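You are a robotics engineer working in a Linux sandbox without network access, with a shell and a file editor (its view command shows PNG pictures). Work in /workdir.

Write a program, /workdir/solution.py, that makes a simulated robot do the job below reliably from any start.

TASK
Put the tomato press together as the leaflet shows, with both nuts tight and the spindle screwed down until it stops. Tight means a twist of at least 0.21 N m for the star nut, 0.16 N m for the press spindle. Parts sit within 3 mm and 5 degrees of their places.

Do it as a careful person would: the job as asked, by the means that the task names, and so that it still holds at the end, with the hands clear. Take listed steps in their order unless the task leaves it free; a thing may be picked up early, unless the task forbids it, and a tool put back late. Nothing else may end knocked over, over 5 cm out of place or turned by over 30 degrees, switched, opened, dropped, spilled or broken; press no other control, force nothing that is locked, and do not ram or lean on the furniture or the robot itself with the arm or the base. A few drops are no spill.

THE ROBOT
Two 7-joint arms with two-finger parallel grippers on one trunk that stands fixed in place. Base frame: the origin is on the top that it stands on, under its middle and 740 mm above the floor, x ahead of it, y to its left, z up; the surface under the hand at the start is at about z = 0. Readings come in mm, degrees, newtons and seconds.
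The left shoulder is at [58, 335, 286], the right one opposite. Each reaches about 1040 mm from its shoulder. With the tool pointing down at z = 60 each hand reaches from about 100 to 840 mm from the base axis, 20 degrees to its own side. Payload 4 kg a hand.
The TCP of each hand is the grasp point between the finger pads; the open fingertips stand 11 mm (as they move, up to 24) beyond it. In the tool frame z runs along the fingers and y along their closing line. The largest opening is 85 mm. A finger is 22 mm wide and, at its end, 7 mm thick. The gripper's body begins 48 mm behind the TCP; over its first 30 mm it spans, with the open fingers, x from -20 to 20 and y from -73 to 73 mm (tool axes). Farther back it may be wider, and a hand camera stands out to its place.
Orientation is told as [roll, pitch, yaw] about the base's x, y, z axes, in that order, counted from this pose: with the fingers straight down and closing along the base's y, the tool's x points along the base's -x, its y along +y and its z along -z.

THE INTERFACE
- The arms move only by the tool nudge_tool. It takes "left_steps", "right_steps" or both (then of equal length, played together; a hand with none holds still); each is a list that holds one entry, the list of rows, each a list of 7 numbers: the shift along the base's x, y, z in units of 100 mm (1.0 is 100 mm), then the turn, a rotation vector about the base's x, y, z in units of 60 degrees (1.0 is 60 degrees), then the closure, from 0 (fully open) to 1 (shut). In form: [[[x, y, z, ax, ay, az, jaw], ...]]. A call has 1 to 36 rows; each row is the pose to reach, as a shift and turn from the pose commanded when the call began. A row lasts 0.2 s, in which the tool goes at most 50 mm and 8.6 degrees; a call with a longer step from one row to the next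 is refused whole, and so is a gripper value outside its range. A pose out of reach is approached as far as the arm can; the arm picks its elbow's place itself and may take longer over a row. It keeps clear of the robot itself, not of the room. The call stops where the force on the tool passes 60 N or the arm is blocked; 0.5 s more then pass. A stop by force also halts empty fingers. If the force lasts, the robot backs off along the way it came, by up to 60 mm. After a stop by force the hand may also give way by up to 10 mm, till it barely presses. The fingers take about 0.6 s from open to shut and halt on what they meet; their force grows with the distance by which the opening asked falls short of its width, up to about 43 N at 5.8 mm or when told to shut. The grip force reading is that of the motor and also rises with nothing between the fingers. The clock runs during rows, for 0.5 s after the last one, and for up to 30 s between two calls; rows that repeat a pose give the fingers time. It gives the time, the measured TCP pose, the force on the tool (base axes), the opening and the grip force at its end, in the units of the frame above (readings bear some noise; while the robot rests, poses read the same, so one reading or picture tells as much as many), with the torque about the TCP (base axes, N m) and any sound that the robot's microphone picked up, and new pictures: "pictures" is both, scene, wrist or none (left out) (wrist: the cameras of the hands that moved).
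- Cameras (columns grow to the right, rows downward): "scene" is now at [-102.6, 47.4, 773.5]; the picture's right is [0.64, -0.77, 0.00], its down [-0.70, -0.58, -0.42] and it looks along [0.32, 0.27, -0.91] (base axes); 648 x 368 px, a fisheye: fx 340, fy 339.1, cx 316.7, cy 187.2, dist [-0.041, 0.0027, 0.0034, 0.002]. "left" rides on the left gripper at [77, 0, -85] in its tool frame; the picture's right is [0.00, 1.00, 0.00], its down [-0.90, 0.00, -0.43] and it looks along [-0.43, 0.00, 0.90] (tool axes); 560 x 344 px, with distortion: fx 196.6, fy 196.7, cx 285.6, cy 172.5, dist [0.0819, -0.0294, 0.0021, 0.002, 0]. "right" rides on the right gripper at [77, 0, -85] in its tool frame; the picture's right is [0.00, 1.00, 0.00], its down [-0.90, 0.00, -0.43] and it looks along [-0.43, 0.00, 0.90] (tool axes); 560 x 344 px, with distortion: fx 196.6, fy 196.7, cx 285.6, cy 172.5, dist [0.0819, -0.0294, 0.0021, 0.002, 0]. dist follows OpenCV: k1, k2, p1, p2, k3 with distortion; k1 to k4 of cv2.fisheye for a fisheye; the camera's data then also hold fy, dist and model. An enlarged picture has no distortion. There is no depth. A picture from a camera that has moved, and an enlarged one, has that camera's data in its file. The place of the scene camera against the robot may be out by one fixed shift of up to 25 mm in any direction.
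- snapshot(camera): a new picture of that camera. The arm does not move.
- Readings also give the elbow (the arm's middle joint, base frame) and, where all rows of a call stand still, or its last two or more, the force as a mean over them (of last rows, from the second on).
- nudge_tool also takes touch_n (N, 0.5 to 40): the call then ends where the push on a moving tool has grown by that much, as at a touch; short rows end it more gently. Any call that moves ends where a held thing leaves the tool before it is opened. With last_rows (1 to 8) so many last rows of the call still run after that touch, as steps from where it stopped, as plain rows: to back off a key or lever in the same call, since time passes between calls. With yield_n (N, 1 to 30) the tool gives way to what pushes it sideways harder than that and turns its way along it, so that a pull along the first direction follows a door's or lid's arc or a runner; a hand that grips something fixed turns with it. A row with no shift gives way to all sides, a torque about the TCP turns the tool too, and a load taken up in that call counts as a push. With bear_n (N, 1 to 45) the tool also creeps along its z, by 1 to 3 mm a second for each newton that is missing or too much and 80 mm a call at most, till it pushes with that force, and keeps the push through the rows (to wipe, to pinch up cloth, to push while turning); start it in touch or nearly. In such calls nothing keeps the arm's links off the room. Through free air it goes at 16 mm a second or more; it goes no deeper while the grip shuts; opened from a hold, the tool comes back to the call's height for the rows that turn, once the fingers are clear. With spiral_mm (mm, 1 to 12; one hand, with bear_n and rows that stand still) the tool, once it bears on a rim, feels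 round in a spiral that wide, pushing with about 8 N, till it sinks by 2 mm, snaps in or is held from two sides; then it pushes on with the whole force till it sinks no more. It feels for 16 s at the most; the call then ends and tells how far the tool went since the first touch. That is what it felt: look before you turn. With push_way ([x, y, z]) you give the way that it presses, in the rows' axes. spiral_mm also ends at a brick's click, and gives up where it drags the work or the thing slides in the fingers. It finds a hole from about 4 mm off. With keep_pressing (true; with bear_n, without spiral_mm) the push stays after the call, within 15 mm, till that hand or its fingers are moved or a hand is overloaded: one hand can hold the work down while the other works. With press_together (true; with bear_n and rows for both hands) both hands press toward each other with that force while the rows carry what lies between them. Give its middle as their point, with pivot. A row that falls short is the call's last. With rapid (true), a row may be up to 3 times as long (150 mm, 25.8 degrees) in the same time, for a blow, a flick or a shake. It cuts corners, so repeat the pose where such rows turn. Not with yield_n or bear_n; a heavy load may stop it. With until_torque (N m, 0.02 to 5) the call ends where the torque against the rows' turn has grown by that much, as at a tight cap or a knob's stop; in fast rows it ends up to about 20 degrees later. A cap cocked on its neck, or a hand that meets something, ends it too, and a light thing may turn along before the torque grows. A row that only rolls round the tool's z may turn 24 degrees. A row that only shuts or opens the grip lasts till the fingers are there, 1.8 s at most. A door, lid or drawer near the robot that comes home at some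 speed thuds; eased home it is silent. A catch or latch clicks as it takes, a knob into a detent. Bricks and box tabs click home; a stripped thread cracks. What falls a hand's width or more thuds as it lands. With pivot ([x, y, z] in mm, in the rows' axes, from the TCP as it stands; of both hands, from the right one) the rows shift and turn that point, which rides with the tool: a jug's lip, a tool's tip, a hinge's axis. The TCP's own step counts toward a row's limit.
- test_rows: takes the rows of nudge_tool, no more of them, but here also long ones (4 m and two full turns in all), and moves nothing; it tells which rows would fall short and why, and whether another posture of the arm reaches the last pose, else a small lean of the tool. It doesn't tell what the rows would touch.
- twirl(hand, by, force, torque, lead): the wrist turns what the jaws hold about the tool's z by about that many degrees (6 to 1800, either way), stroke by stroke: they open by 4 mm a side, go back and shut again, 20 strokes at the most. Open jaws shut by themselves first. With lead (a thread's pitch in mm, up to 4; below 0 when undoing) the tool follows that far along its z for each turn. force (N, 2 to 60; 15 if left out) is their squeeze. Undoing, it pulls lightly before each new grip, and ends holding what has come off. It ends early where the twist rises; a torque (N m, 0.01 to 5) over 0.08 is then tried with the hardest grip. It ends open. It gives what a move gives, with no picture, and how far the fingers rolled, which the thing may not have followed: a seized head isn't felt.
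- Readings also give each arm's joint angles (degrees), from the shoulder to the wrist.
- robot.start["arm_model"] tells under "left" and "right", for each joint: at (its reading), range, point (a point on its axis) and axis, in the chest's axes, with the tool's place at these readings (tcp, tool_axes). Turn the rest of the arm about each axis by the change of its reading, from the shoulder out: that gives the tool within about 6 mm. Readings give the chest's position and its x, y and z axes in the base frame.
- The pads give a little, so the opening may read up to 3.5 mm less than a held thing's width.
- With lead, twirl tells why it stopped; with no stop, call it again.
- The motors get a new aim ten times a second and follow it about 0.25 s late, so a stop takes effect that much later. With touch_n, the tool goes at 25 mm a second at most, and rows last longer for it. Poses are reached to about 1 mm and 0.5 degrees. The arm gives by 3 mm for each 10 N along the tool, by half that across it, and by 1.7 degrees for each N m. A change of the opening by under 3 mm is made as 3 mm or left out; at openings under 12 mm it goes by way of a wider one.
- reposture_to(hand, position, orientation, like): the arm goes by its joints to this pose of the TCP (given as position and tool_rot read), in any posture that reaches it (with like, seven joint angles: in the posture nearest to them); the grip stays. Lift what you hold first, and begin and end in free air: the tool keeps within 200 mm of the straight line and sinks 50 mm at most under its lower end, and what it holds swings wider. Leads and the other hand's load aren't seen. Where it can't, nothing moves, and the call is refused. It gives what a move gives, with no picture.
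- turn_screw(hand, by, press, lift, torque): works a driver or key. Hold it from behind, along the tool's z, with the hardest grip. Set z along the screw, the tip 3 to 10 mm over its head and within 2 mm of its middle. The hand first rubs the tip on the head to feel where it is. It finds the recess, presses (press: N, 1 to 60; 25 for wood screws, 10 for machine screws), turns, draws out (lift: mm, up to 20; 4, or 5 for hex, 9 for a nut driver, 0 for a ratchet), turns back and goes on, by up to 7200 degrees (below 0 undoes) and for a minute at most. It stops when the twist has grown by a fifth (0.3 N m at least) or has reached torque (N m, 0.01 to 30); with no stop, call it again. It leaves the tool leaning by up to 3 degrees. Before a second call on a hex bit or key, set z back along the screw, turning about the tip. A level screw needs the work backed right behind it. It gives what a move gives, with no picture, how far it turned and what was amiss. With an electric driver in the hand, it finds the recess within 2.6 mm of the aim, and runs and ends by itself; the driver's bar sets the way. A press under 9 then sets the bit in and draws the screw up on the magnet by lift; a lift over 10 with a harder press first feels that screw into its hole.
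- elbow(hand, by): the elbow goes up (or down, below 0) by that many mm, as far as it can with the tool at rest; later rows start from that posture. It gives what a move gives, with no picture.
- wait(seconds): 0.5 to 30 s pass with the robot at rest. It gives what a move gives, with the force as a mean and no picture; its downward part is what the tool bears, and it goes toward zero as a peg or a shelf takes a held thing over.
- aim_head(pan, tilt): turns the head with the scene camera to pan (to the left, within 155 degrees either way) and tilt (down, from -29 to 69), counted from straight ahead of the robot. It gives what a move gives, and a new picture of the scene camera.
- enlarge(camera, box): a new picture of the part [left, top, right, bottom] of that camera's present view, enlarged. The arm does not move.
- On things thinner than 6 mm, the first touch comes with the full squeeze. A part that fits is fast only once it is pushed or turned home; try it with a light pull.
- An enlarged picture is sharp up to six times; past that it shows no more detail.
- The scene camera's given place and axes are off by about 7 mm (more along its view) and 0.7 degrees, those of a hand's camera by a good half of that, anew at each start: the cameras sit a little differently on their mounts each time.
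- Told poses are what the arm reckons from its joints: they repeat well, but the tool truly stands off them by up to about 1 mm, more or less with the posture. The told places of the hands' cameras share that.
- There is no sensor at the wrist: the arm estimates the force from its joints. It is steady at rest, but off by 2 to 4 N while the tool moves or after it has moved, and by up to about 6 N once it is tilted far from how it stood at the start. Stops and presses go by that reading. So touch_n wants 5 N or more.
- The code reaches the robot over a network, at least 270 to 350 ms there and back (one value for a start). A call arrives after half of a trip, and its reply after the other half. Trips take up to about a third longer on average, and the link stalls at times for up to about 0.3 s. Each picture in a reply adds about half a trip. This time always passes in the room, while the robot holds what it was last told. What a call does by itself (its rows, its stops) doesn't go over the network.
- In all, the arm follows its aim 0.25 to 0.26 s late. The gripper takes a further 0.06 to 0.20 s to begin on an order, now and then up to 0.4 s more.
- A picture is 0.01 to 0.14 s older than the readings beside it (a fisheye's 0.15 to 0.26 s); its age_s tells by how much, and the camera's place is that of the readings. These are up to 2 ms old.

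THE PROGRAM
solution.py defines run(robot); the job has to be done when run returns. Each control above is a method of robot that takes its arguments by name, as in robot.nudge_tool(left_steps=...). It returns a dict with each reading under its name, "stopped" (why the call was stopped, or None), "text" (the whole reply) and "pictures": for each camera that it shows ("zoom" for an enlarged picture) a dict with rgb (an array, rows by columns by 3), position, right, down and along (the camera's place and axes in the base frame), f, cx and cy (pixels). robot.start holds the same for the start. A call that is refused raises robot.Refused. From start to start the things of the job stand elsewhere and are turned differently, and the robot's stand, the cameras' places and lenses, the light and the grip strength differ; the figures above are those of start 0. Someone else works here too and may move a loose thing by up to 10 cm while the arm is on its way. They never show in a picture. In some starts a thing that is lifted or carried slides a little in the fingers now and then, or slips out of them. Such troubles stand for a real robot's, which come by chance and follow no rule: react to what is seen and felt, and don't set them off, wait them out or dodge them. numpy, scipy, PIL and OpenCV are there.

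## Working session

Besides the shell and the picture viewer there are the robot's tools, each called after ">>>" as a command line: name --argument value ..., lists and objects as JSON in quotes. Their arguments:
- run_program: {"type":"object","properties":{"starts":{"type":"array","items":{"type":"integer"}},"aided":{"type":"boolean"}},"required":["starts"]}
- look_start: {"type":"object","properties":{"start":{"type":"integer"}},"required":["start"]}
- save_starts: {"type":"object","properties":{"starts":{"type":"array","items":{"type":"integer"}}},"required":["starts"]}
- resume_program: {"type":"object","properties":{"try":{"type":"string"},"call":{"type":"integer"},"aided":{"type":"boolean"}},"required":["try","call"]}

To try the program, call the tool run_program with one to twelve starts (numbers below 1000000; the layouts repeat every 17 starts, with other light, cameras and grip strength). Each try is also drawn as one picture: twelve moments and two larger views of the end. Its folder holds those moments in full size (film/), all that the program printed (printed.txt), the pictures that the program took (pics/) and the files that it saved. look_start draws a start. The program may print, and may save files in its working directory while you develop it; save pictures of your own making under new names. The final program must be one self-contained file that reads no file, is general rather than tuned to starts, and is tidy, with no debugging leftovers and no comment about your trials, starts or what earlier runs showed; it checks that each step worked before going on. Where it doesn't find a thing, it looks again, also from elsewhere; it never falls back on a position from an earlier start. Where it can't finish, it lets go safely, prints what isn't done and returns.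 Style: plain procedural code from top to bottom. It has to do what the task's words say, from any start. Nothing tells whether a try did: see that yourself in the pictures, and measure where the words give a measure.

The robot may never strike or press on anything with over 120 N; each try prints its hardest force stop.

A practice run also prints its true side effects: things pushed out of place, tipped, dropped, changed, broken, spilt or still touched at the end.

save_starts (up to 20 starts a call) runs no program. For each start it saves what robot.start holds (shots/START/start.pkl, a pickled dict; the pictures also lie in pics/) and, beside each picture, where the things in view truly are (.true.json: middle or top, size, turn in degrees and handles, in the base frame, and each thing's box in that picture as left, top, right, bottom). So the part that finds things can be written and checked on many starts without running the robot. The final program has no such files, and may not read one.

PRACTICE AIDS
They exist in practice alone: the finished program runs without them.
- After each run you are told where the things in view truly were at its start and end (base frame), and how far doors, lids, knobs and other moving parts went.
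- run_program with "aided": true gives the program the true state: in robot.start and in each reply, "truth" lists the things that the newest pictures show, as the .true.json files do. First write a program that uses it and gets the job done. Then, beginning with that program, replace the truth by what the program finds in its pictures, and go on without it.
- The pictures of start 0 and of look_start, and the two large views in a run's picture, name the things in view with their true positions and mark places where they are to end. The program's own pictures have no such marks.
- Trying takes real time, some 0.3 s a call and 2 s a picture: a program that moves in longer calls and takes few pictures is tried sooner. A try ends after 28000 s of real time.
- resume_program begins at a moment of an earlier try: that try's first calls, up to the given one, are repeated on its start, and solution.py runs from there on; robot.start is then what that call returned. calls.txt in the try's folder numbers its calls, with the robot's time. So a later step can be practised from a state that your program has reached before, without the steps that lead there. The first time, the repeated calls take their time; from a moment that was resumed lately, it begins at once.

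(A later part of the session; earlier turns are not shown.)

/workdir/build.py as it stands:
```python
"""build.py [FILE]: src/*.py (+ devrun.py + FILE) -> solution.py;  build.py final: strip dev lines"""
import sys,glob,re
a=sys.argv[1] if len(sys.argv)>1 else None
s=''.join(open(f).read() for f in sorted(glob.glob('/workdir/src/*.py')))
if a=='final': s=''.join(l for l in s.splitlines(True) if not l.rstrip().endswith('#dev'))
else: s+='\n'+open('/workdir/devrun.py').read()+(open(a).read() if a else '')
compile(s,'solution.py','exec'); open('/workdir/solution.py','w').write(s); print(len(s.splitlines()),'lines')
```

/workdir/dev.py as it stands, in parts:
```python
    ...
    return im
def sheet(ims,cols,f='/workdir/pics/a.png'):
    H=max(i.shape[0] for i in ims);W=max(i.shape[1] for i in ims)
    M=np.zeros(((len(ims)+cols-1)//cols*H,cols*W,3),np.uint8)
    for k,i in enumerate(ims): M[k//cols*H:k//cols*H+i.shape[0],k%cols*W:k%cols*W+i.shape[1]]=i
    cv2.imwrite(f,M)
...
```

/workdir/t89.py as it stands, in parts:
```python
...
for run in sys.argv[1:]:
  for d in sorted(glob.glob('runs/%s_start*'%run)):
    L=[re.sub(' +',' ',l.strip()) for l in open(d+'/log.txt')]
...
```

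>>> run_program --starts '[200,201,202,203,204,205,206,207,208,209,210,211]'

```text
start 200: the program ran to its end; ended at 1809 s after 729 calls; force stops 0; side effects: none; picture: runs/026_start200/film.png
truly, at the start (base frame, mm): press base middle [100.0, 606.0, 56.0], turned 175.0 degrees; basket stave middle [203.0, 1143.0, 5.0], turned 131.0 degrees; basket stave middle [98.0, 898.0, 11.0], turned 94.0 degrees; basket stave middle [142.0, 767.0, 5.0], turned -39.0 degrees; basket stave middle [247.0, 735.0, 5.0], turned -95.0 degrees; basket stave middle [371.0, 765.0, 5.0], turned -32.0 degrees; basket stave middle [53.0, 858.0, 5.0], turned -167.0 degrees; basket stave middle [449.0, 816.0, 5.0], turned -176.0 degrees; basket stave middle [303.0, 858.0, 5.0], turned 7.0 degrees; basket stave middle [113.0, 965.0, 5.0], turned 96.0 degrees; basket stave middle [353.0, 835.0, 5.0], turned 156.0 degrees; pressing plate middle [192.0, 154.0, 34.0], turned -75.0 degrees; thrust block middle [435.0, 92.0, 23.0], turned -169.0 degrees; basket hoop middle [373.0, 498.0, 8.0], turned 173.0 degrees; press yoke middle [439.0, 1012.0, 32.0], turned -42.0 degrees; star nut middle [305.0, 290.0, 11.0], turned -99.0 degrees
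truly, at the end (base frame, mm): press base middle [100.0, 606.0, 56.0], turned 175.0 degrees; basket stave middle [43.0, 620.0, 68.0], turned 67.0 degrees; basket stave middle [94.0, 535.0, 68.0], turned -5.0 degrees; basket stave middle [40.0, 582.0, 68.0], turned -77.0 degrees; basket stave middle [60.0, 550.0, 68.0], turned -41.0 degrees; basket stave middle [156.0, 572.0, 68.0], turned 67.0 degrees; basket stave middle [131.0, 543.0, 68.0], turned 31.0 degrees; basket stave middle [104.0, 657.0, 68.0], turned 175.0 degrees; basket stave middle [159.0, 610.0, 68.0], turned 103.0 degrees; basket stave middle [68.0, 648.0, 68.0], turned 31.0 degrees; basket stave middle [140.0, 642.0, 68.0], turned -41.0 degrees; pressing plate middle [99.0, 595.0, 52.0], turned 55.0 degrees; thrust block middle [100.0, 595.0, 98.0], turned -54.0 degrees; basket hoop middle [99.0, 595.0, 112.0], turned -115.0 degrees; press yoke middle [99.0, 595.0, 120.0], turned -5.0 degrees; star nut middle [234.0, 584.0, 111.0], turned -62.0 degrees

start 201: the program ran to its end; ended at 1859 s after 722 calls; force stops 0; side effects: none; picture: runs/026_start201/film.png
truly, at the start (base frame, mm): press base middle [266.0, 590.0, 56.0], turned -90.0 degrees; basket stave middle [236.0, 786.0, 31.0], turned 9.0 degrees; basket stave middle [270.0, 1133.0, 5.0], turned 42.0 degrees; basket stave middle [409.0, 744.0, 5.0], turned -135.0 degrees; basket stave middle [412.0, 664.0, 5.0], turned -103.0 degrees; basket stave middle [399.0, 899.0, 5.0], turned -10.0 degrees; basket stave middle [73.0, 970.0, 5.0], turned 10.0 degrees; basket stave middle [134.0, 1030.0, 5.0], turned -15.0 degrees; basket stave middle [112.0, 653.0, 5.0], turned 110.0 degrees; basket stave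 middle [106.0, 465.0, 5.0], turned -152.0 degrees; basket stave middle [152.0, 853.0, 5.0], turned -2.0 degrees; pressing plate middle [146.0, 176.0, 34.0], turned 171.0 degrees; thrust block middle [356.0, 158.0, 23.0], turned -59.0 degrees; basket hoop middle [240.0, 330.0, 8.0], turned -90.0 degrees; press yoke middle [326.0, 909.0, 32.0], turned -91.0 degrees; star nut middle [425.0, 444.0, 11.0], turned -40.0 degrees
truly, at the end (base frame, mm): press base middle [266.0, 590.0, 56.0], turned -90.0 degrees; basket stave middle [326.0, 554.0, 68.0], turned -126.0 degrees; basket stave middle [227.0, 554.0, 68.0], turned -54.0 degrees; basket stave middle [295.0, 648.0, 68.0], turned 162.0 degrees; basket stave middle [325.0, 625.0, 68.0], turned -54.0 degrees; basket stave middle [227.0, 625.0, 68.0], turned -126.0 degrees; basket stave middle [257.0, 648.0, 68.0], turned -162.0 degrees; basket stave middle [215.0, 590.0, 68.0], turned 90.0 degrees; basket stave middle [337.0, 590.0, 68.0], turned 90.0 degrees; basket stave middle [295.0, 532.0, 68.0], turned -162.0 degrees; basket stave middle [257.0, 532.0, 68.0], turned 162.0 degrees; pressing plate middle [276.0, 589.0, 52.0], turned -83.0 degrees; thrust block middle [275.0, 589.0, 98.0], turned 16.0 degrees; basket hoop middle [276.0, 588.0, 112.0], turned -88.0 degrees; press yoke middle [276.0, 589.0, 120.0], turned -90.0 degrees; star nut middle [276.0, 725.0, 111.0], turned 105.0 degrees

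start 202: the program ran to its end; ended at 1882 s after 694 calls; force stops 0; side effects: none; picture: runs/026_start202/film.png
truly, at the start (base frame, mm): press base middle [322.0, 300.0, 56.0], turned -135.0 degrees; basket stave middle [724.0, 640.0, 5.0], turned -121.0 degrees; basket stave middle [552.0, 375.0, 5.0], turned -83.0 degrees; basket stave middle [524.0, 289.0, 5.0], turned 153.0 degrees; basket stave middle [349.0, 551.0, 5.0], turned -95.0 degrees; basket stave middle [227.0, 514.0, 5.0], turned 50.0 degrees; basket stave middle [458.0, 694.0, 5.0], turned -49.0 degrees; basket stave middle [538.0, 425.0, 5.0], turned -71.0 degrees; basket stave middle [582.0, 716.0, 5.0], turned -113.0 degrees; basket stave middle [447.0, 601.0, 5.0], turned -53.0 degrees; basket stave middle [403.0, 149.0, 5.0], turned -40.0 degrees; pressing plate middle [-65.0, 180.0, 34.0], turned -148.0 degrees; thrust block middle [43.0, -104.0, 23.0], turned -104.0 degrees; basket hoop middle [113.0, 139.0, 8.0], turned -136.0 degrees; press yoke middle [722.0, 436.0, 32.0], turned 115.0 degrees; star nut middle [77.0, -45.0, 11.0], turned -92.0 degrees
truly, at the end (base frame, mm): press base middle [322.0, 300.0, 56.0], turned -135.0 degrees; basket stave middle [269.0, 303.0, 68.0], turned 81.0 degrees; basket stave middle [357.0, 347.0, 68.0], turned -27.0 degrees; basket stave middle [390.0, 283.0, 68.0], turned 81.0 degrees; basket stave middle [339.0, 233.0, 68.0], turned -171.0 degrees; basket stave middle [302.0, 238.0, 68.0], turned -27.0 degrees; basket stave middle [320.0, 353.0, 68.0], turned 9.0 degrees; basket stave middle [384.0, 320.0, 68.0], turned -63.0 degrees; basket stave middle [286.0, 336.0, 68.0], turned -135.0 degrees; basket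 stave middle [275.0, 265.0, 68.0], turned 117.0 degrees; basket stave middle [372.0, 249.0, 68.0], turned 45.0 degrees; pressing plate middle [329.0, 293.0, 52.0], turned -28.0 degrees; thrust block middle [330.0, 294.0, 98.0], turned 35.0 degrees; basket hoop middle [329.0, 293.0, 112.0], turned -91.0 degrees; press yoke middle [329.0, 294.0, 120.0], turned 45.0 degrees; star nut middle [425.0, 388.0, 111.0], turned 52.0 degrees

start 203: the program ran to its end; ended at 2053 s after 733 calls; force stops 0; side effects: none; picture: runs/026_start203/film.png
truly, at the start (base frame, mm): press base middle [393.0, 300.0, 56.0], turned -135.0 degrees; basket stave middle [566.0, 438.0, 50.0], turned 113.0 degrees; basket stave middle [653.0, 726.0, 5.0], turned 29.0 degrees; basket stave middle [536.0, 672.0, 5.0], turned -41.0 degrees; basket stave middle [473.0, 579.0, 50.0], turned 59.0 degrees; basket stave middle [518.0, 205.0, 5.0], turned -104.0 degrees; basket stave middle [651.0, 347.0, 10.0], turned -155.0 degrees; basket stave middle [701.0, 404.0, 5.0], turned -103.0 degrees; basket stave middle [317.0, 499.0, 5.0], turned -92.0 degrees; basket stave middle [607.0, 310.0, 5.0], turned -15.0 degrees; basket stave middle [421.0, 515.0, 5.0], turned 36.0 degrees; pressing plate middle [172.0, -151.0, 34.0], turned -175.0 degrees; thrust block middle [28.0, 242.0, 23.0], turned -5.0 degrees; basket hoop middle [188.0, 158.0, 8.0], turned -137.0 degrees; press yoke middle [654.0, 435.0, 32.0], turned -135.0 degrees; star nut middle [345.0, -71.0, 11.0], turned 107.0 degrees
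truly, at the end (base frame, mm): press base middle [393.0, 300.0, 56.0], turned -135.0 degrees; basket stave middle [409.0, 233.0, 68.0], turned -171.0 degrees; basket stave middle [346.0, 265.0, 68.0], turned -63.0 degrees; basket stave middle [428.0, 347.0, 68.0], turned -27.0 degrees; basket stave middle [372.0, 238.0, 68.0], turned -27.0 degrees; basket stave middle [454.0, 321.0, 68.0], turned -63.0 degrees; basket stave middle [357.0, 336.0, 68.0], turned -135.0 degrees; basket stave middle [340.0, 303.0, 68.0], turned -99.0 degrees; basket stave middle [443.0, 250.0, 68.0], turned -135.0 degrees; basket stave middle [390.0, 353.0, 68.0], turned 9.0 degrees; basket stave middle [460.0, 283.0, 68.0], turned 81.0 degrees; pressing plate middle [399.0, 293.0, 52.0], turned -100.0 degrees; thrust block middle [400.0, 293.0, 98.0], turned 82.0 degrees; basket hoop middle [400.0, 292.0, 112.0], turned -123.0 degrees; press yoke middle [401.0, 293.0, 120.0], turned -135.0 degrees; star nut middle [496.0, 388.0, 111.0], turned 145.0 degrees

start 204: the program ran to its end; ended at 1827 s after 713 calls; force stops 0; side effects: none; picture: runs/026_start204/film.png
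truly, at the start (base frame, mm): press base middle [209.0, 643.0, 56.0], turned -95.0 degrees; basket stave middle [393.0, 845.0, 5.0], turned 146.0 degrees; basket stave middle [291.0, 1078.0, 5.0], turned 65.0 degrees; basket stave middle [383.0, 699.0, 50.0], turned 117.0 degrees; basket stave middle [35.0, 890.0, 5.0], turned -133.0 degrees; basket stave middle [9.0, 999.0, 5.0], turned 133.0 degrees; basket stave middle [352.0, 1081.0, 11.0], turned 0.0 degrees; basket stave middle [390.0, 1029.0, 5.0], turned 7.0 degrees; basket stave middle [314.0, 953.0, 10.0], turned -141.0 degrees; basket stave middle [434.0, 787.0, 5.0], turned 21.0 degrees; basket stave middle [356.0, 960.0, 5.0], turned -132.0 degrees; pressing plate middle [67.0, 215.0, 34.0], turned 88.0 degrees; thrust block middle [233.0, 165.0, 23.0], turned 86.0 degrees; basket hoop middle [230.0, 361.0, 8.0], turned -96.0 degrees; press yoke middle [196.0, 1166.0, 32.0], turned 6.0 degrees; star nut middle [368.0, 607.0, 11.0], turned 131.0 degrees
truly, at the end (base frame, mm): press base middle [209.0, 643.0, 56.0], turned -95.0 degrees; basket stave middle [271.0, 673.0, 68.0], turned -59.0 degrees; basket stave middle [195.0, 586.0, 68.0], turned -23.0 degrees; basket stave middle [233.0, 582.0, 68.0], turned -167.0 degrees; basket stave middle [265.0, 602.0, 68.0], turned -131.0 degrees; basket stave middle [243.0, 698.0, 68.0], turned -23.0 degrees; basket stave middle [167.0, 610.0, 68.0], turned 121.0 degrees; basket stave middle [158.0, 647.0, 68.0], turned 85.0 degrees; basket stave middle [173.0, 682.0, 68.0], turned -131.0 degrees; basket stave middle [280.0, 637.0, 68.0], turned 85.0 degrees; basket stave middle [205.0, 701.0, 68.0], turned -167.0 degrees; pressing plate middle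 [220.0, 643.0, 52.0], turned -68.0 degrees; thrust block middle [219.0, 642.0, 98.0], turned -174.0 degrees; basket hoop middle [218.0, 642.0, 112.0], turned -111.0 degrees; press yoke middle [219.0, 643.0, 120.0], turned -95.0 degrees; star nut middle [231.0, 776.0, 111.0], turned -130.0 degrees

start 205: the program ran to its end; ended at 1944 s after 736 calls; force stops 0; side effects: none; picture: runs/026_start205/film.png
truly, at the start (base frame, mm): press base middle [393.0, 300.0, 56.0], turned -135.0 degrees; basket stave middle [479.0, 619.0, 5.0], turned 123.0 degrees; basket stave middle [702.0, 701.0, 5.0], turned -124.0 degrees; basket stave middle [573.0, 428.0, 50.0], turned -70.0 degrees; basket stave middle [766.0, 370.0, 5.0], turned -11.0 degrees; basket stave middle [675.0, 524.0, 50.0], turned -98.0 degrees; basket stave middle [706.0, 415.0, 5.0], turned -94.0 degrees; basket stave middle [746.0, 450.0, 5.0], turned 89.0 degrees; basket stave middle [522.0, 233.0, 5.0], turned 127.0 degrees; basket stave middle [346.0, 504.0, 5.0], turned 23.0 degrees; basket stave middle [716.0, 390.0, 14.0], turned 168.0 degrees; pressing plate middle [-77.0, 125.0, 34.0], turned -62.0 degrees; thrust block middle [192.0, -138.0, 23.0], turned 167.0 degrees; basket hoop middle [187.0, 147.0, 8.0], turned -137.0 degrees; press yoke middle [654.0, 435.0, 32.0], turned -135.0 degrees; star nut middle [100.0, -8.0, 11.0], turned 48.0 degrees
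truly, at the end (base frame, mm): press base middle [393.0, 300.0, 56.0], turned -135.0 degrees; basket stave middle [454.0, 320.0, 68.0], turned 117.0 degrees; basket stave middle [346.0, 265.0, 68.0], turned 117.0 degrees; basket stave middle [372.0, 238.0, 68.0], turned -27.0 degrees; basket stave middle [390.0, 353.0, 68.0], turned 9.0 degrees; basket stave middle [409.0, 232.0, 68.0], turned -171.0 degrees; basket stave middle [340.0, 302.0, 68.0], turned -99.0 degrees; basket stave middle [357.0, 336.0, 68.0], turned 45.0 degrees; basket stave middle [460.0, 283.0, 68.0], turned 81.0 degrees; basket stave middle [443.0, 250.0, 68.0], turned -135.0 degrees; basket stave middle [428.0, 347.0, 68.0], turned 153.0 degrees; pressing plate middle [400.0, 293.0, 52.0], turned 42.0 degrees; thrust block middle [400.0, 293.0, 98.0], turned -118.0 degrees; basket hoop middle [401.0, 293.0, 112.0], turned -143.0 degrees; press yoke middle [401.0, 293.0, 120.0], turned -135.0 degrees; star nut middle [496.0, 388.0, 111.0], turned 168.0 degrees

start 206: the program ran to its end; ended at 2013 s after 737 calls; force stops 0; side effects: none; picture: runs/026_start206/film.png
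truly, at the start (base frame, mm): press base middle [322.0, 300.0, 56.0], turned -135.0 degrees; basket stave middle [614.0, 721.0, 5.0], turned -178.0 degrees; basket stave middle [304.0, 619.0, 5.0], turned -92.0 degrees; basket stave middle [370.0, 559.0, 5.0], turned -69.0 degrees; basket stave middle [340.0, 707.0, 50.0], turned -98.0 degrees; basket stave middle [720.0, 313.0, 5.0], turned -140.0 degrees; basket stave middle [685.0, 605.0, 5.0], turned -168.0 degrees; basket stave middle [501.0, 447.0, 21.0], turned -123.0 degrees; basket stave middle [598.0, 362.0, 5.0], turned 56.0 degrees; basket stave middle [437.0, 770.0, 5.0], turned 86.0 degrees; basket stave middle [774.0, 434.0, 5.0], turned 126.0 degrees; pressing plate middle [-133.0, 194.0, 34.0], turned 53.0 degrees; thrust block middle [48.0, -111.0, 23.0], turned -86.0 degrees; basket hoop middle [100.0, 167.0, 8.0], turned -144.0 degrees; press yoke middle [583.0, 435.0, 32.0], turned -135.0 degrees; star nut middle [480.0, 193.0, 11.0], turned -38.0 degrees
truly, at the end (base frame, mm): press base middle [322.0, 300.0, 56.0], turned -135.0 degrees; basket stave middle [286.0, 336.0, 68.0], turned -135.0 degrees; basket stave middle [339.0, 233.0, 68.0], turned -171.0 degrees; basket stave middle [372.0, 250.0, 68.0], turned -135.0 degrees; basket stave middle [301.0, 239.0, 68.0], turned 153.0 degrees; basket stave middle [357.0, 347.0, 68.0], turned 153.0 degrees; basket stave middle [320.0, 353.0, 68.0], turned -171.0 degrees; basket stave middle [275.0, 265.0, 68.0], turned -63.0 degrees; basket stave middle [390.0, 283.0, 68.0], turned 81.0 degrees; basket stave middle [384.0, 321.0, 68.0], turned -63.0 degrees; basket stave middle [269.0, 302.0, 68.0], turned -99.0 degrees; pressing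 plate middle [329.0, 294.0, 52.0], turned -172.0 degrees; thrust block middle [329.0, 294.0, 98.0], turned -69.0 degrees; basket hoop middle [330.0, 293.0, 112.0], turned -50.0 degrees; press yoke middle [328.0, 293.0, 120.0], turned -135.0 degrees; star nut middle [425.0, 388.0, 111.0], turned -61.0 degrees

start 207: the program ran to its end; ended at 1837 s after 754 calls; force stops 0; side effects: none; picture: runs/026_start207/film.png
truly, at the start (base frame, mm): press base middle [393.0, 229.0, 56.0], turned -135.0 degrees; basket stave middle [709.0, 642.0, 5.0], turned 32.0 degrees; basket stave middle [580.0, 199.0, 5.0], turned -57.0 degrees; basket stave middle [513.0, 387.0, 31.0], turned 149.0 degrees; basket stave middle [417.0, 697.0, 5.0], turned -44.0 degrees; basket stave middle [566.0, 610.0, 5.0], turned 111.0 degrees; basket stave middle [726.0, 264.0, 5.0], turned -152.0 degrees; basket stave middle [352.0, 494.0, 5.0], turned 165.0 degrees; basket stave middle [414.0, 568.0, 50.0], turned 70.0 degrees; basket stave middle [604.0, 400.0, 5.0], turned -66.0 degrees; basket stave middle [800.0, 574.0, 5.0], turned 150.0 degrees; pressing plate middle [65.0, -150.0, 34.0], turned -37.0 degrees; thrust block middle [390.0, 30.0, 23.0], turned 33.0 degrees; basket hoop middle [186.0, 73.0, 8.0], turned -134.0 degrees; press yoke middle [654.0, 364.0, 32.0], turned -135.0 degrees; star nut middle [477.0, 104.0, 11.0], turned -161.0 degrees
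truly, at the end (base frame, mm): press base middle [393.0, 229.0, 56.0], turned -135.0 degrees; basket stave middle [346.0, 194.0, 68.0], turned -63.0 degrees; basket stave middle [454.0, 250.0, 68.0], turned -63.0 degrees; basket stave middle [410.0, 162.0, 68.0], turned -171.0 degrees; basket stave middle [460.0, 213.0, 68.0], turned 81.0 degrees; basket stave middle [427.0, 277.0, 68.0], turned -27.0 degrees; basket stave middle [390.0, 282.0, 68.0], turned -171.0 degrees; basket stave middle [443.0, 179.0, 68.0], turned -135.0 degrees; basket stave middle [372.0, 168.0, 68.0], turned -27.0 degrees; basket stave middle [340.0, 232.0, 68.0], turned -99.0 degrees; basket stave middle [357.0, 265.0, 68.0], turned -135.0 degrees; pressing plate middle [399.0, 222.0, 52.0], turned 8.0 degrees; thrust block middle [400.0, 222.0, 98.0], turned 64.0 degrees; basket hoop middle [399.0, 223.0, 112.0], turned -120.0 degrees; press yoke middle [400.0, 222.0, 120.0], turned -135.0 degrees; star nut middle [495.0, 318.0, 111.0], turned -91.0 degrees

start 208: the program ran to its end; ended at 2038 s after 775 calls; force stops 0; side effects: none; picture: runs/026_start208/film.png
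truly, at the start (base frame, mm): press base middle [252.0, 229.0, 56.0], turned -135.0 degrees; basket stave middle [225.0, 513.0, 50.0], turned 77.0 degrees; basket stave middle [342.0, 566.0, 5.0], turned 161.0 degrees; basket stave middle [234.0, 395.0, 5.0], turned -112.0 degrees; basket stave middle [419.0, 399.0, 30.0], turned -141.0 degrees; basket stave middle [318.0, 481.0, 5.0], turned 123.0 degrees; basket stave middle [50.0, 437.0, 5.0], turned 84.0 degrees; basket stave middle [604.0, 236.0, 5.0], turned -166.0 degrees; basket stave middle [532.0, 645.0, 5.0], turned 108.0 degrees; basket stave middle [571.0, 487.0, 5.0], turned 128.0 degrees; basket stave middle [430.0, 328.0, 5.0], turned 137.0 degrees; pressing plate middle [-125.0, -80.0, 34.0], turned 106.0 degrees; thrust block middle [49.0, -231.0, 23.0], turned -66.0 degrees; basket hoop middle [-96.0, 142.0, 8.0], turned -48.0 degrees; press yoke middle [544.0, 331.0, 32.0], turned -148.0 degrees; star nut middle [421.0, 136.0, 11.0], turned -122.0 degrees
truly, at the end (base frame, mm): press base middle [252.0, 229.0, 56.0], turned -135.0 degrees; basket stave middle [230.0, 168.0, 68.0], turned -27.0 degrees; basket stave middle [319.0, 213.0, 68.0], turned 81.0 degrees; basket stave middle [287.0, 276.0, 68.0], turned 153.0 degrees; basket stave middle [302.0, 178.0, 68.0], turned -135.0 degrees; basket stave middle [204.0, 194.0, 68.0], turned 117.0 degrees; basket stave middle [268.0, 161.0, 68.0], turned 9.0 degrees; basket stave middle [216.0, 265.0, 68.0], turned -135.0 degrees; basket stave middle [198.0, 232.0, 68.0], turned -99.0 degrees; basket stave middle [249.0, 282.0, 68.0], turned 9.0 degrees; basket stave middle [313.0, 250.0, 68.0], turned 117.0 degrees; pressing plate middle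 [258.0, 222.0, 52.0], turned 1.0 degrees; thrust block middle [259.0, 221.0, 98.0], turned -36.0 degrees; basket hoop middle [258.0, 222.0, 112.0], turned 90.0 degrees; press yoke middle [258.0, 221.0, 120.0], turned -135.0 degrees; star nut middle [354.0, 317.0, 111.0], turned -135.0 degrees

start 209: the program ran to its end; ended at 1802 s after 677 calls; force stops 0; side effects: none; picture: runs/026_start209/film.png
truly, at the start (base frame, mm): press base middle [266.0, 540.0, 56.0], turned -90.0 degrees; basket stave middle [300.0, 782.0, 5.0], turned -152.0 degrees; basket stave middle [349.0, 1041.0, 5.0], turned 174.0 degrees; basket stave middle [81.0, 638.0, 5.0], turned 91.0 degrees; basket stave middle [431.0, 761.0, 5.0], turned 90.0 degrees; basket stave middle [83.0, 496.0, 5.0], turned -124.0 degrees; basket stave middle [39.0, 806.0, 5.0], turned 5.0 degrees; basket stave middle [75.0, 978.0, 5.0], turned -150.0 degrees; basket stave middle [517.0, 853.0, 5.0], turned 43.0 degrees; basket stave middle [421.0, 609.0, 5.0], turned 152.0 degrees; basket stave middle [423.0, 504.0, 5.0], turned 6.0 degrees; pressing plate middle [168.0, 81.0, 34.0], turned -170.0 degrees; thrust block middle [519.0, 206.0, 23.0], turned -10.0 degrees; basket hoop middle [240.0, 280.0, 8.0], turned -90.0 degrees; press yoke middle [355.0, 820.0, 32.0], turned -90.0 degrees; star nut middle [360.0, 76.0, 11.0], turned 136.0 degrees
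truly, at the end (base frame, mm): press base middle [266.0, 540.0, 56.0], turned -90.0 degrees; basket stave middle [257.0, 482.0, 68.0], turned 162.0 degrees; basket stave middle [226.0, 505.0, 68.0], turned 126.0 degrees; basket stave middle [325.0, 504.0, 68.0], turned 54.0 degrees; basket stave middle [257.0, 598.0, 68.0], turned 18.0 degrees; basket stave middle [295.0, 482.0, 68.0], turned -162.0 degrees; basket stave middle [294.0, 598.0, 68.0], turned 162.0 degrees; basket stave middle [226.0, 576.0, 68.0], turned -126.0 degrees; basket stave middle [214.0, 540.0, 68.0], turned 90.0 degrees; basket stave middle [325.0, 576.0, 68.0], turned 126.0 degrees; basket stave middle [337.0, 540.0, 68.0], turned 90.0 degrees; pressing plate middle [275.0, 540.0, 52.0], turned -66.0 degrees; thrust block middle [275.0, 540.0, 98.0], turned 49.0 degrees; basket hoop middle [276.0, 539.0, 112.0], turned -75.0 degrees; press yoke middle [276.0, 539.0, 120.0], turned -90.0 degrees; star nut middle [276.0, 675.0, 111.0], turned -111.0 degrees

start 210: the program ran to its end; ended at 2041 s after 821 calls; force stops 0; side effects: none; picture: runs/026_start210/film.png
truly, at the start (base frame, mm): press base middle [275.0, 492.0, 56.0], turned 178.0 degrees; basket stave middle [-4.0, 862.0, 5.0], turned -70.0 degrees; basket stave middle [120.0, 782.0, 5.0], turned -149.0 degrees; basket stave middle [36.0, 658.0, 5.0], turned 48.0 degrees; basket stave middle [130.0, 945.0, 5.0], turned 1.0 degrees; basket stave middle [103.0, 884.0, 10.0], turned 20.0 degrees; basket stave middle [491.0, 832.0, 5.0], turned 162.0 degrees; basket stave middle [266.0, 942.0, 5.0], turned 76.0 degrees; basket stave middle [242.0, 642.0, 5.0], turned 79.0 degrees; basket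 stave middle [427.0, 674.0, 5.0], turned 173.0 degrees; basket stave middle [32.0, 511.0, 5.0], turned 149.0 degrees; pressing plate middle [149.0, 13.0, 34.0], turned 141.0 degrees; thrust block middle [40.0, 201.0, 23.0], turned 168.0 degrees; basket hoop middle [286.0, 283.0, 8.0], turned -98.0 degrees; press yoke middle [355.0, 770.0, 32.0], turned -90.0 degrees; star nut middle [130.0, 271.0, 11.0], turned 109.0 degrees
truly, at the end (base frame, mm): press base middle [311.0, 497.0, 56.0], turned 174.0 degrees; basket stave middle [350.0, 533.0, 68.0], turned 139.0 degrees; basket stave middle [366.0, 463.0, 68.0], turned -113.0 degrees; basket stave middle [270.0, 442.0, 68.0], turned -41.0 degrees; basket stave middle [316.0, 548.0, 68.0], turned -5.0 degrees; basket stave middle [341.0, 434.0, 68.0], turned 30.0 degrees; basket stave middle [279.0, 540.0, 68.0], turned -149.0 degrees; basket stave middle [254.0, 511.0, 68.0], turned 67.0 degrees; basket stave middle [304.0, 426.0, 68.0], turned -6.0 degrees; basket stave middle [370.0, 501.0, 68.0], turned -78.0 degrees; basket stave middle [250.0, 474.0, 68.0], turned 102.0 degrees; pressing plate middle [311.0, 487.0, 52.0], turned -119.0 degrees; thrust block middle [311.0, 488.0, 98.0], turned -47.0 degrees; basket hoop middle [310.0, 488.0, 112.0], turned -64.0 degrees; press yoke middle [310.0, 487.0, 120.0], turned -6.0 degrees; star nut middle [445.0, 474.0, 111.0], turned 153.0 degrees

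start 211: the program ran to its end; ended at 2049 s after 774 calls; force stops 0; side effects: none; picture: runs/026_start211/film.png
truly, at the start (base frame, mm): press base middle [393.0, 300.0, 56.0], turned -135.0 degrees; basket stave middle [659.0, 536.0, 13.0], turned -56.0 degrees; basket stave middle [711.0, 559.0, 5.0], turned 104.0 degrees; basket stave middle [687.0, 402.0, 5.0], turned -5.0 degrees; basket stave middle [588.0, 281.0, 5.0], turned -3.0 degrees; basket stave middle [836.0, 580.0, 5.0], turned -160.0 degrees; basket stave middle [370.0, 568.0, 5.0], turned 46.0 degrees; basket stave middle [495.0, 676.0, 5.0], turned -32.0 degrees; basket stave middle [625.0, 788.0, 5.0], turned -150.0 degrees; basket stave middle [817.0, 536.0, 50.0], turned -129.0 degrees; basket stave middle [373.0, 137.0, 5.0], turned -121.0 degrees; pressing plate middle [-65.0, 144.0, 34.0], turned -135.0 degrees; thrust block middle [104.0, -187.0, 23.0], turned 16.0 degrees; basket hoop middle [117.0, 189.0, 8.0], turned -131.0 degrees; press yoke middle [654.0, 435.0, 32.0], turned -135.0 degrees; star nut middle [326.0, 63.0, 11.0], turned -116.0 degrees
truly, at the end (base frame, mm): press base middle [393.0, 300.0, 56.0], turned -135.0 degrees; basket stave middle [390.0, 353.0, 68.0], turned 9.0 degrees; basket stave middle [357.0, 336.0, 68.0], turned 45.0 degrees; basket stave middle [428.0, 347.0, 68.0], turned -27.0 degrees; basket stave middle [460.0, 283.0, 68.0], turned 81.0 degrees; basket stave middle [345.0, 265.0, 68.0], turned 117.0 degrees; basket stave middle [410.0, 232.0, 68.0], turned 9.0 degrees; basket stave middle [454.0, 321.0, 68.0], turned -64.0 degrees; basket stave middle [340.0, 303.0, 68.0], turned -99.0 degrees; basket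 stave middle [373.0, 239.0, 68.0], turned 153.0 degrees; basket stave middle [443.0, 249.0, 68.0], turned -135.0 degrees; pressing plate middle [400.0, 293.0, 52.0], turned -31.0 degrees; thrust block middle [400.0, 293.0, 98.0], turned 91.0 degrees; basket hoop middle [400.0, 293.0, 112.0], turned 0.0 degrees; press yoke middle [400.0, 294.0, 120.0], turned -135.0 degrees; star nut middle [305.0, 197.0, 111.0], turned 77.0 degrees
```

```bash
cd /workdir; for d in runs/026_start*; do echo "$d printed: $(wc -c < $d/printed.txt) $(head -c 300 $d/printed.txt) twirls $(grep -c twirl $d/calls.txt)"; done; ls runs/026_start200 runs/026_start200/film; head -5 runs/026_start200/calls.txt
```

```text
runs/026_start200 printed: 0  twirls 19
runs/026_start201 printed: 0  twirls 19
runs/026_start202 printed: 0  twirls 19
runs/026_start203 printed: 0  twirls 19
runs/026_start204 printed: 0  twirls 19
runs/026_start205 printed: 0  twirls 19
runs/026_start206 printed: 0  twirls 19
runs/026_start207 printed: 0  twirls 19
runs/026_start208 printed: 0  twirls 19
runs/026_start209 printed: 0  twirls 20
runs/026_start210 printed: 0  twirls 19
runs/026_start211 printed: 0  twirls 19
runs/026_start200:
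calls.txt
film
film.png
pics
printed.txt
solution.py

runs/026_start200/film:
00_0s.png
01_50s.png
02_101s.png
03_163s.png
04_267s.png
05_431s.png
06_593s.png
07_828s.png
08_1019s.png
09_1287s.png
10_1541s.png
11_1809s.png
1 0.2 s enlarge
2 3.0 s nudge_tool
3 3.4 s enlarge
4 5.5 s nudge_tool
5 11.5 s nudge_tool
```

View /workdir/runs/026_start210/film.png

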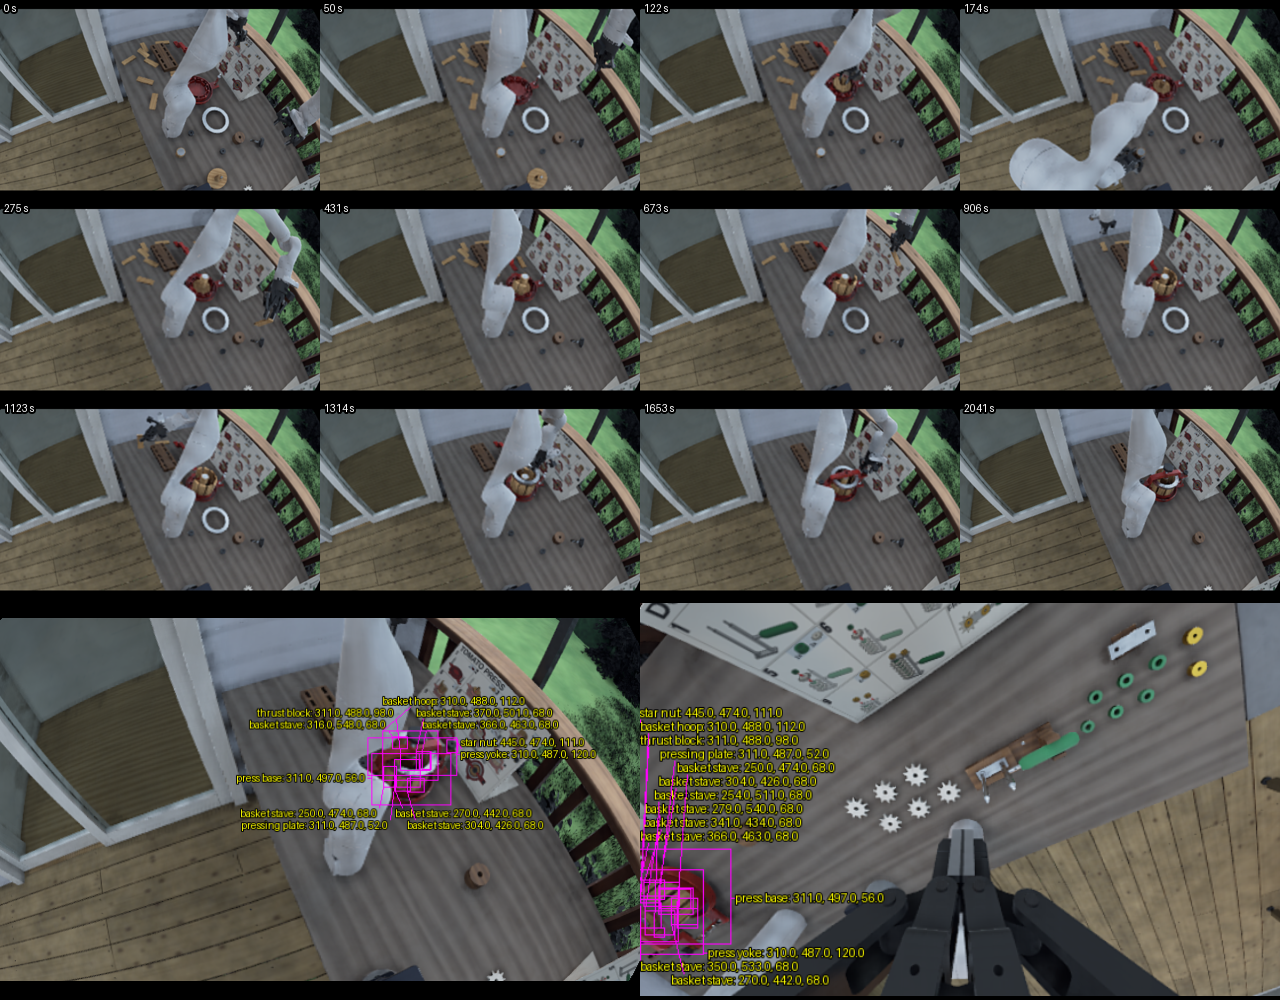

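```bash
cd /workdir && cat > t96.py <<'EOF'
"""t96.py RUN: last pictures of each try (second last = whole press)"""
import sys,glob,cv2,numpy as np
ims=[]
for d in sorted(glob.glob('runs/%s_start*'%sys.argv[1])):
    fs=sorted(glob.glob(d+'/pics/*_zoom.png'),key=lambda f:int(f.split('/')[-1].split('_')[0]))
    im=cv2.imread(fs[-int(sys.argv[2]) if len(sys.argv)>2 else -2]); im=(255*(im/255.)**.7).astype('u1')
    cv2.putText(im,d.split('start')[1],(5,20),0,.7,(0,255,255),2); ims.append(im)
while len(ims)%3: ims.append(ims[0]*0)
cv2.imwrite('pics/a.png',np.vstack([np.hstack(ims[i:i+3]) for i in range(0,len(ims),3)]))
EOF
python3 t96.py 026
```

```text
(no output)
```

View /workdir/pics/a.png

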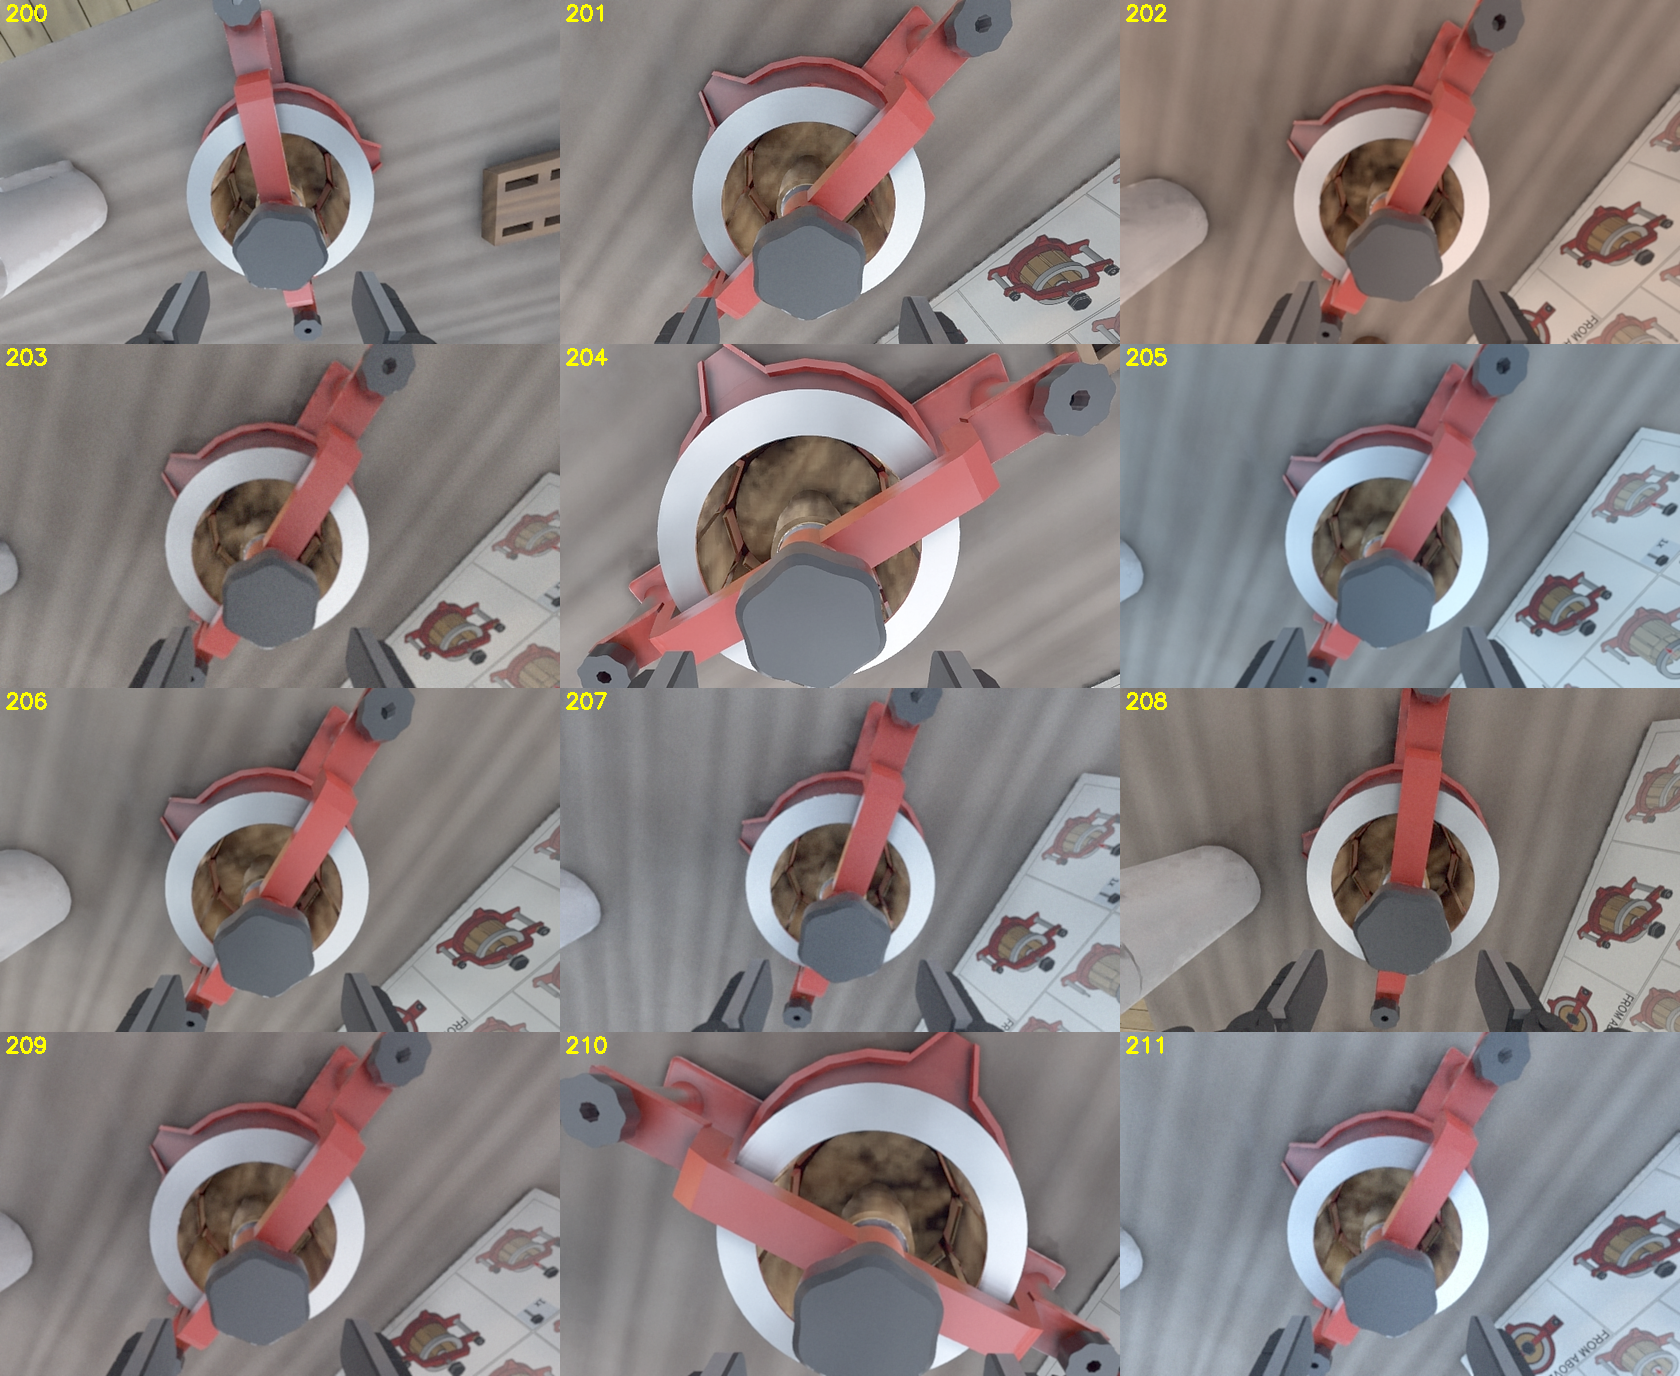

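```bash
cd /workdir && cat x4.py && python3 build.py x4.py
```

```text
class Late(BaseException): pass
_command=command
def command(name,**k):
    if S['read']['t']>LIMIT: raise Late()
    return _command(name,**k)
LIMIT=2500
def run(robot):
    import traceback
    try:
        begin(robot)
        for kind,place in JOB:
            log('STEP',kind,place,'cpu',round(time.process_time()))
            try: ok=do_step(kind,place) and mind_block()
            except Exception: log(traceback.format_exc()); ok=False
            if not ok:
                print('FAIL',kind,place); log('FAIL',kind,place)
                if S['held']['left'] or S['held']['right'] or kind=='yoke': break
        park(S['active']); report()
    except Late: print('late')
2542 lines
```

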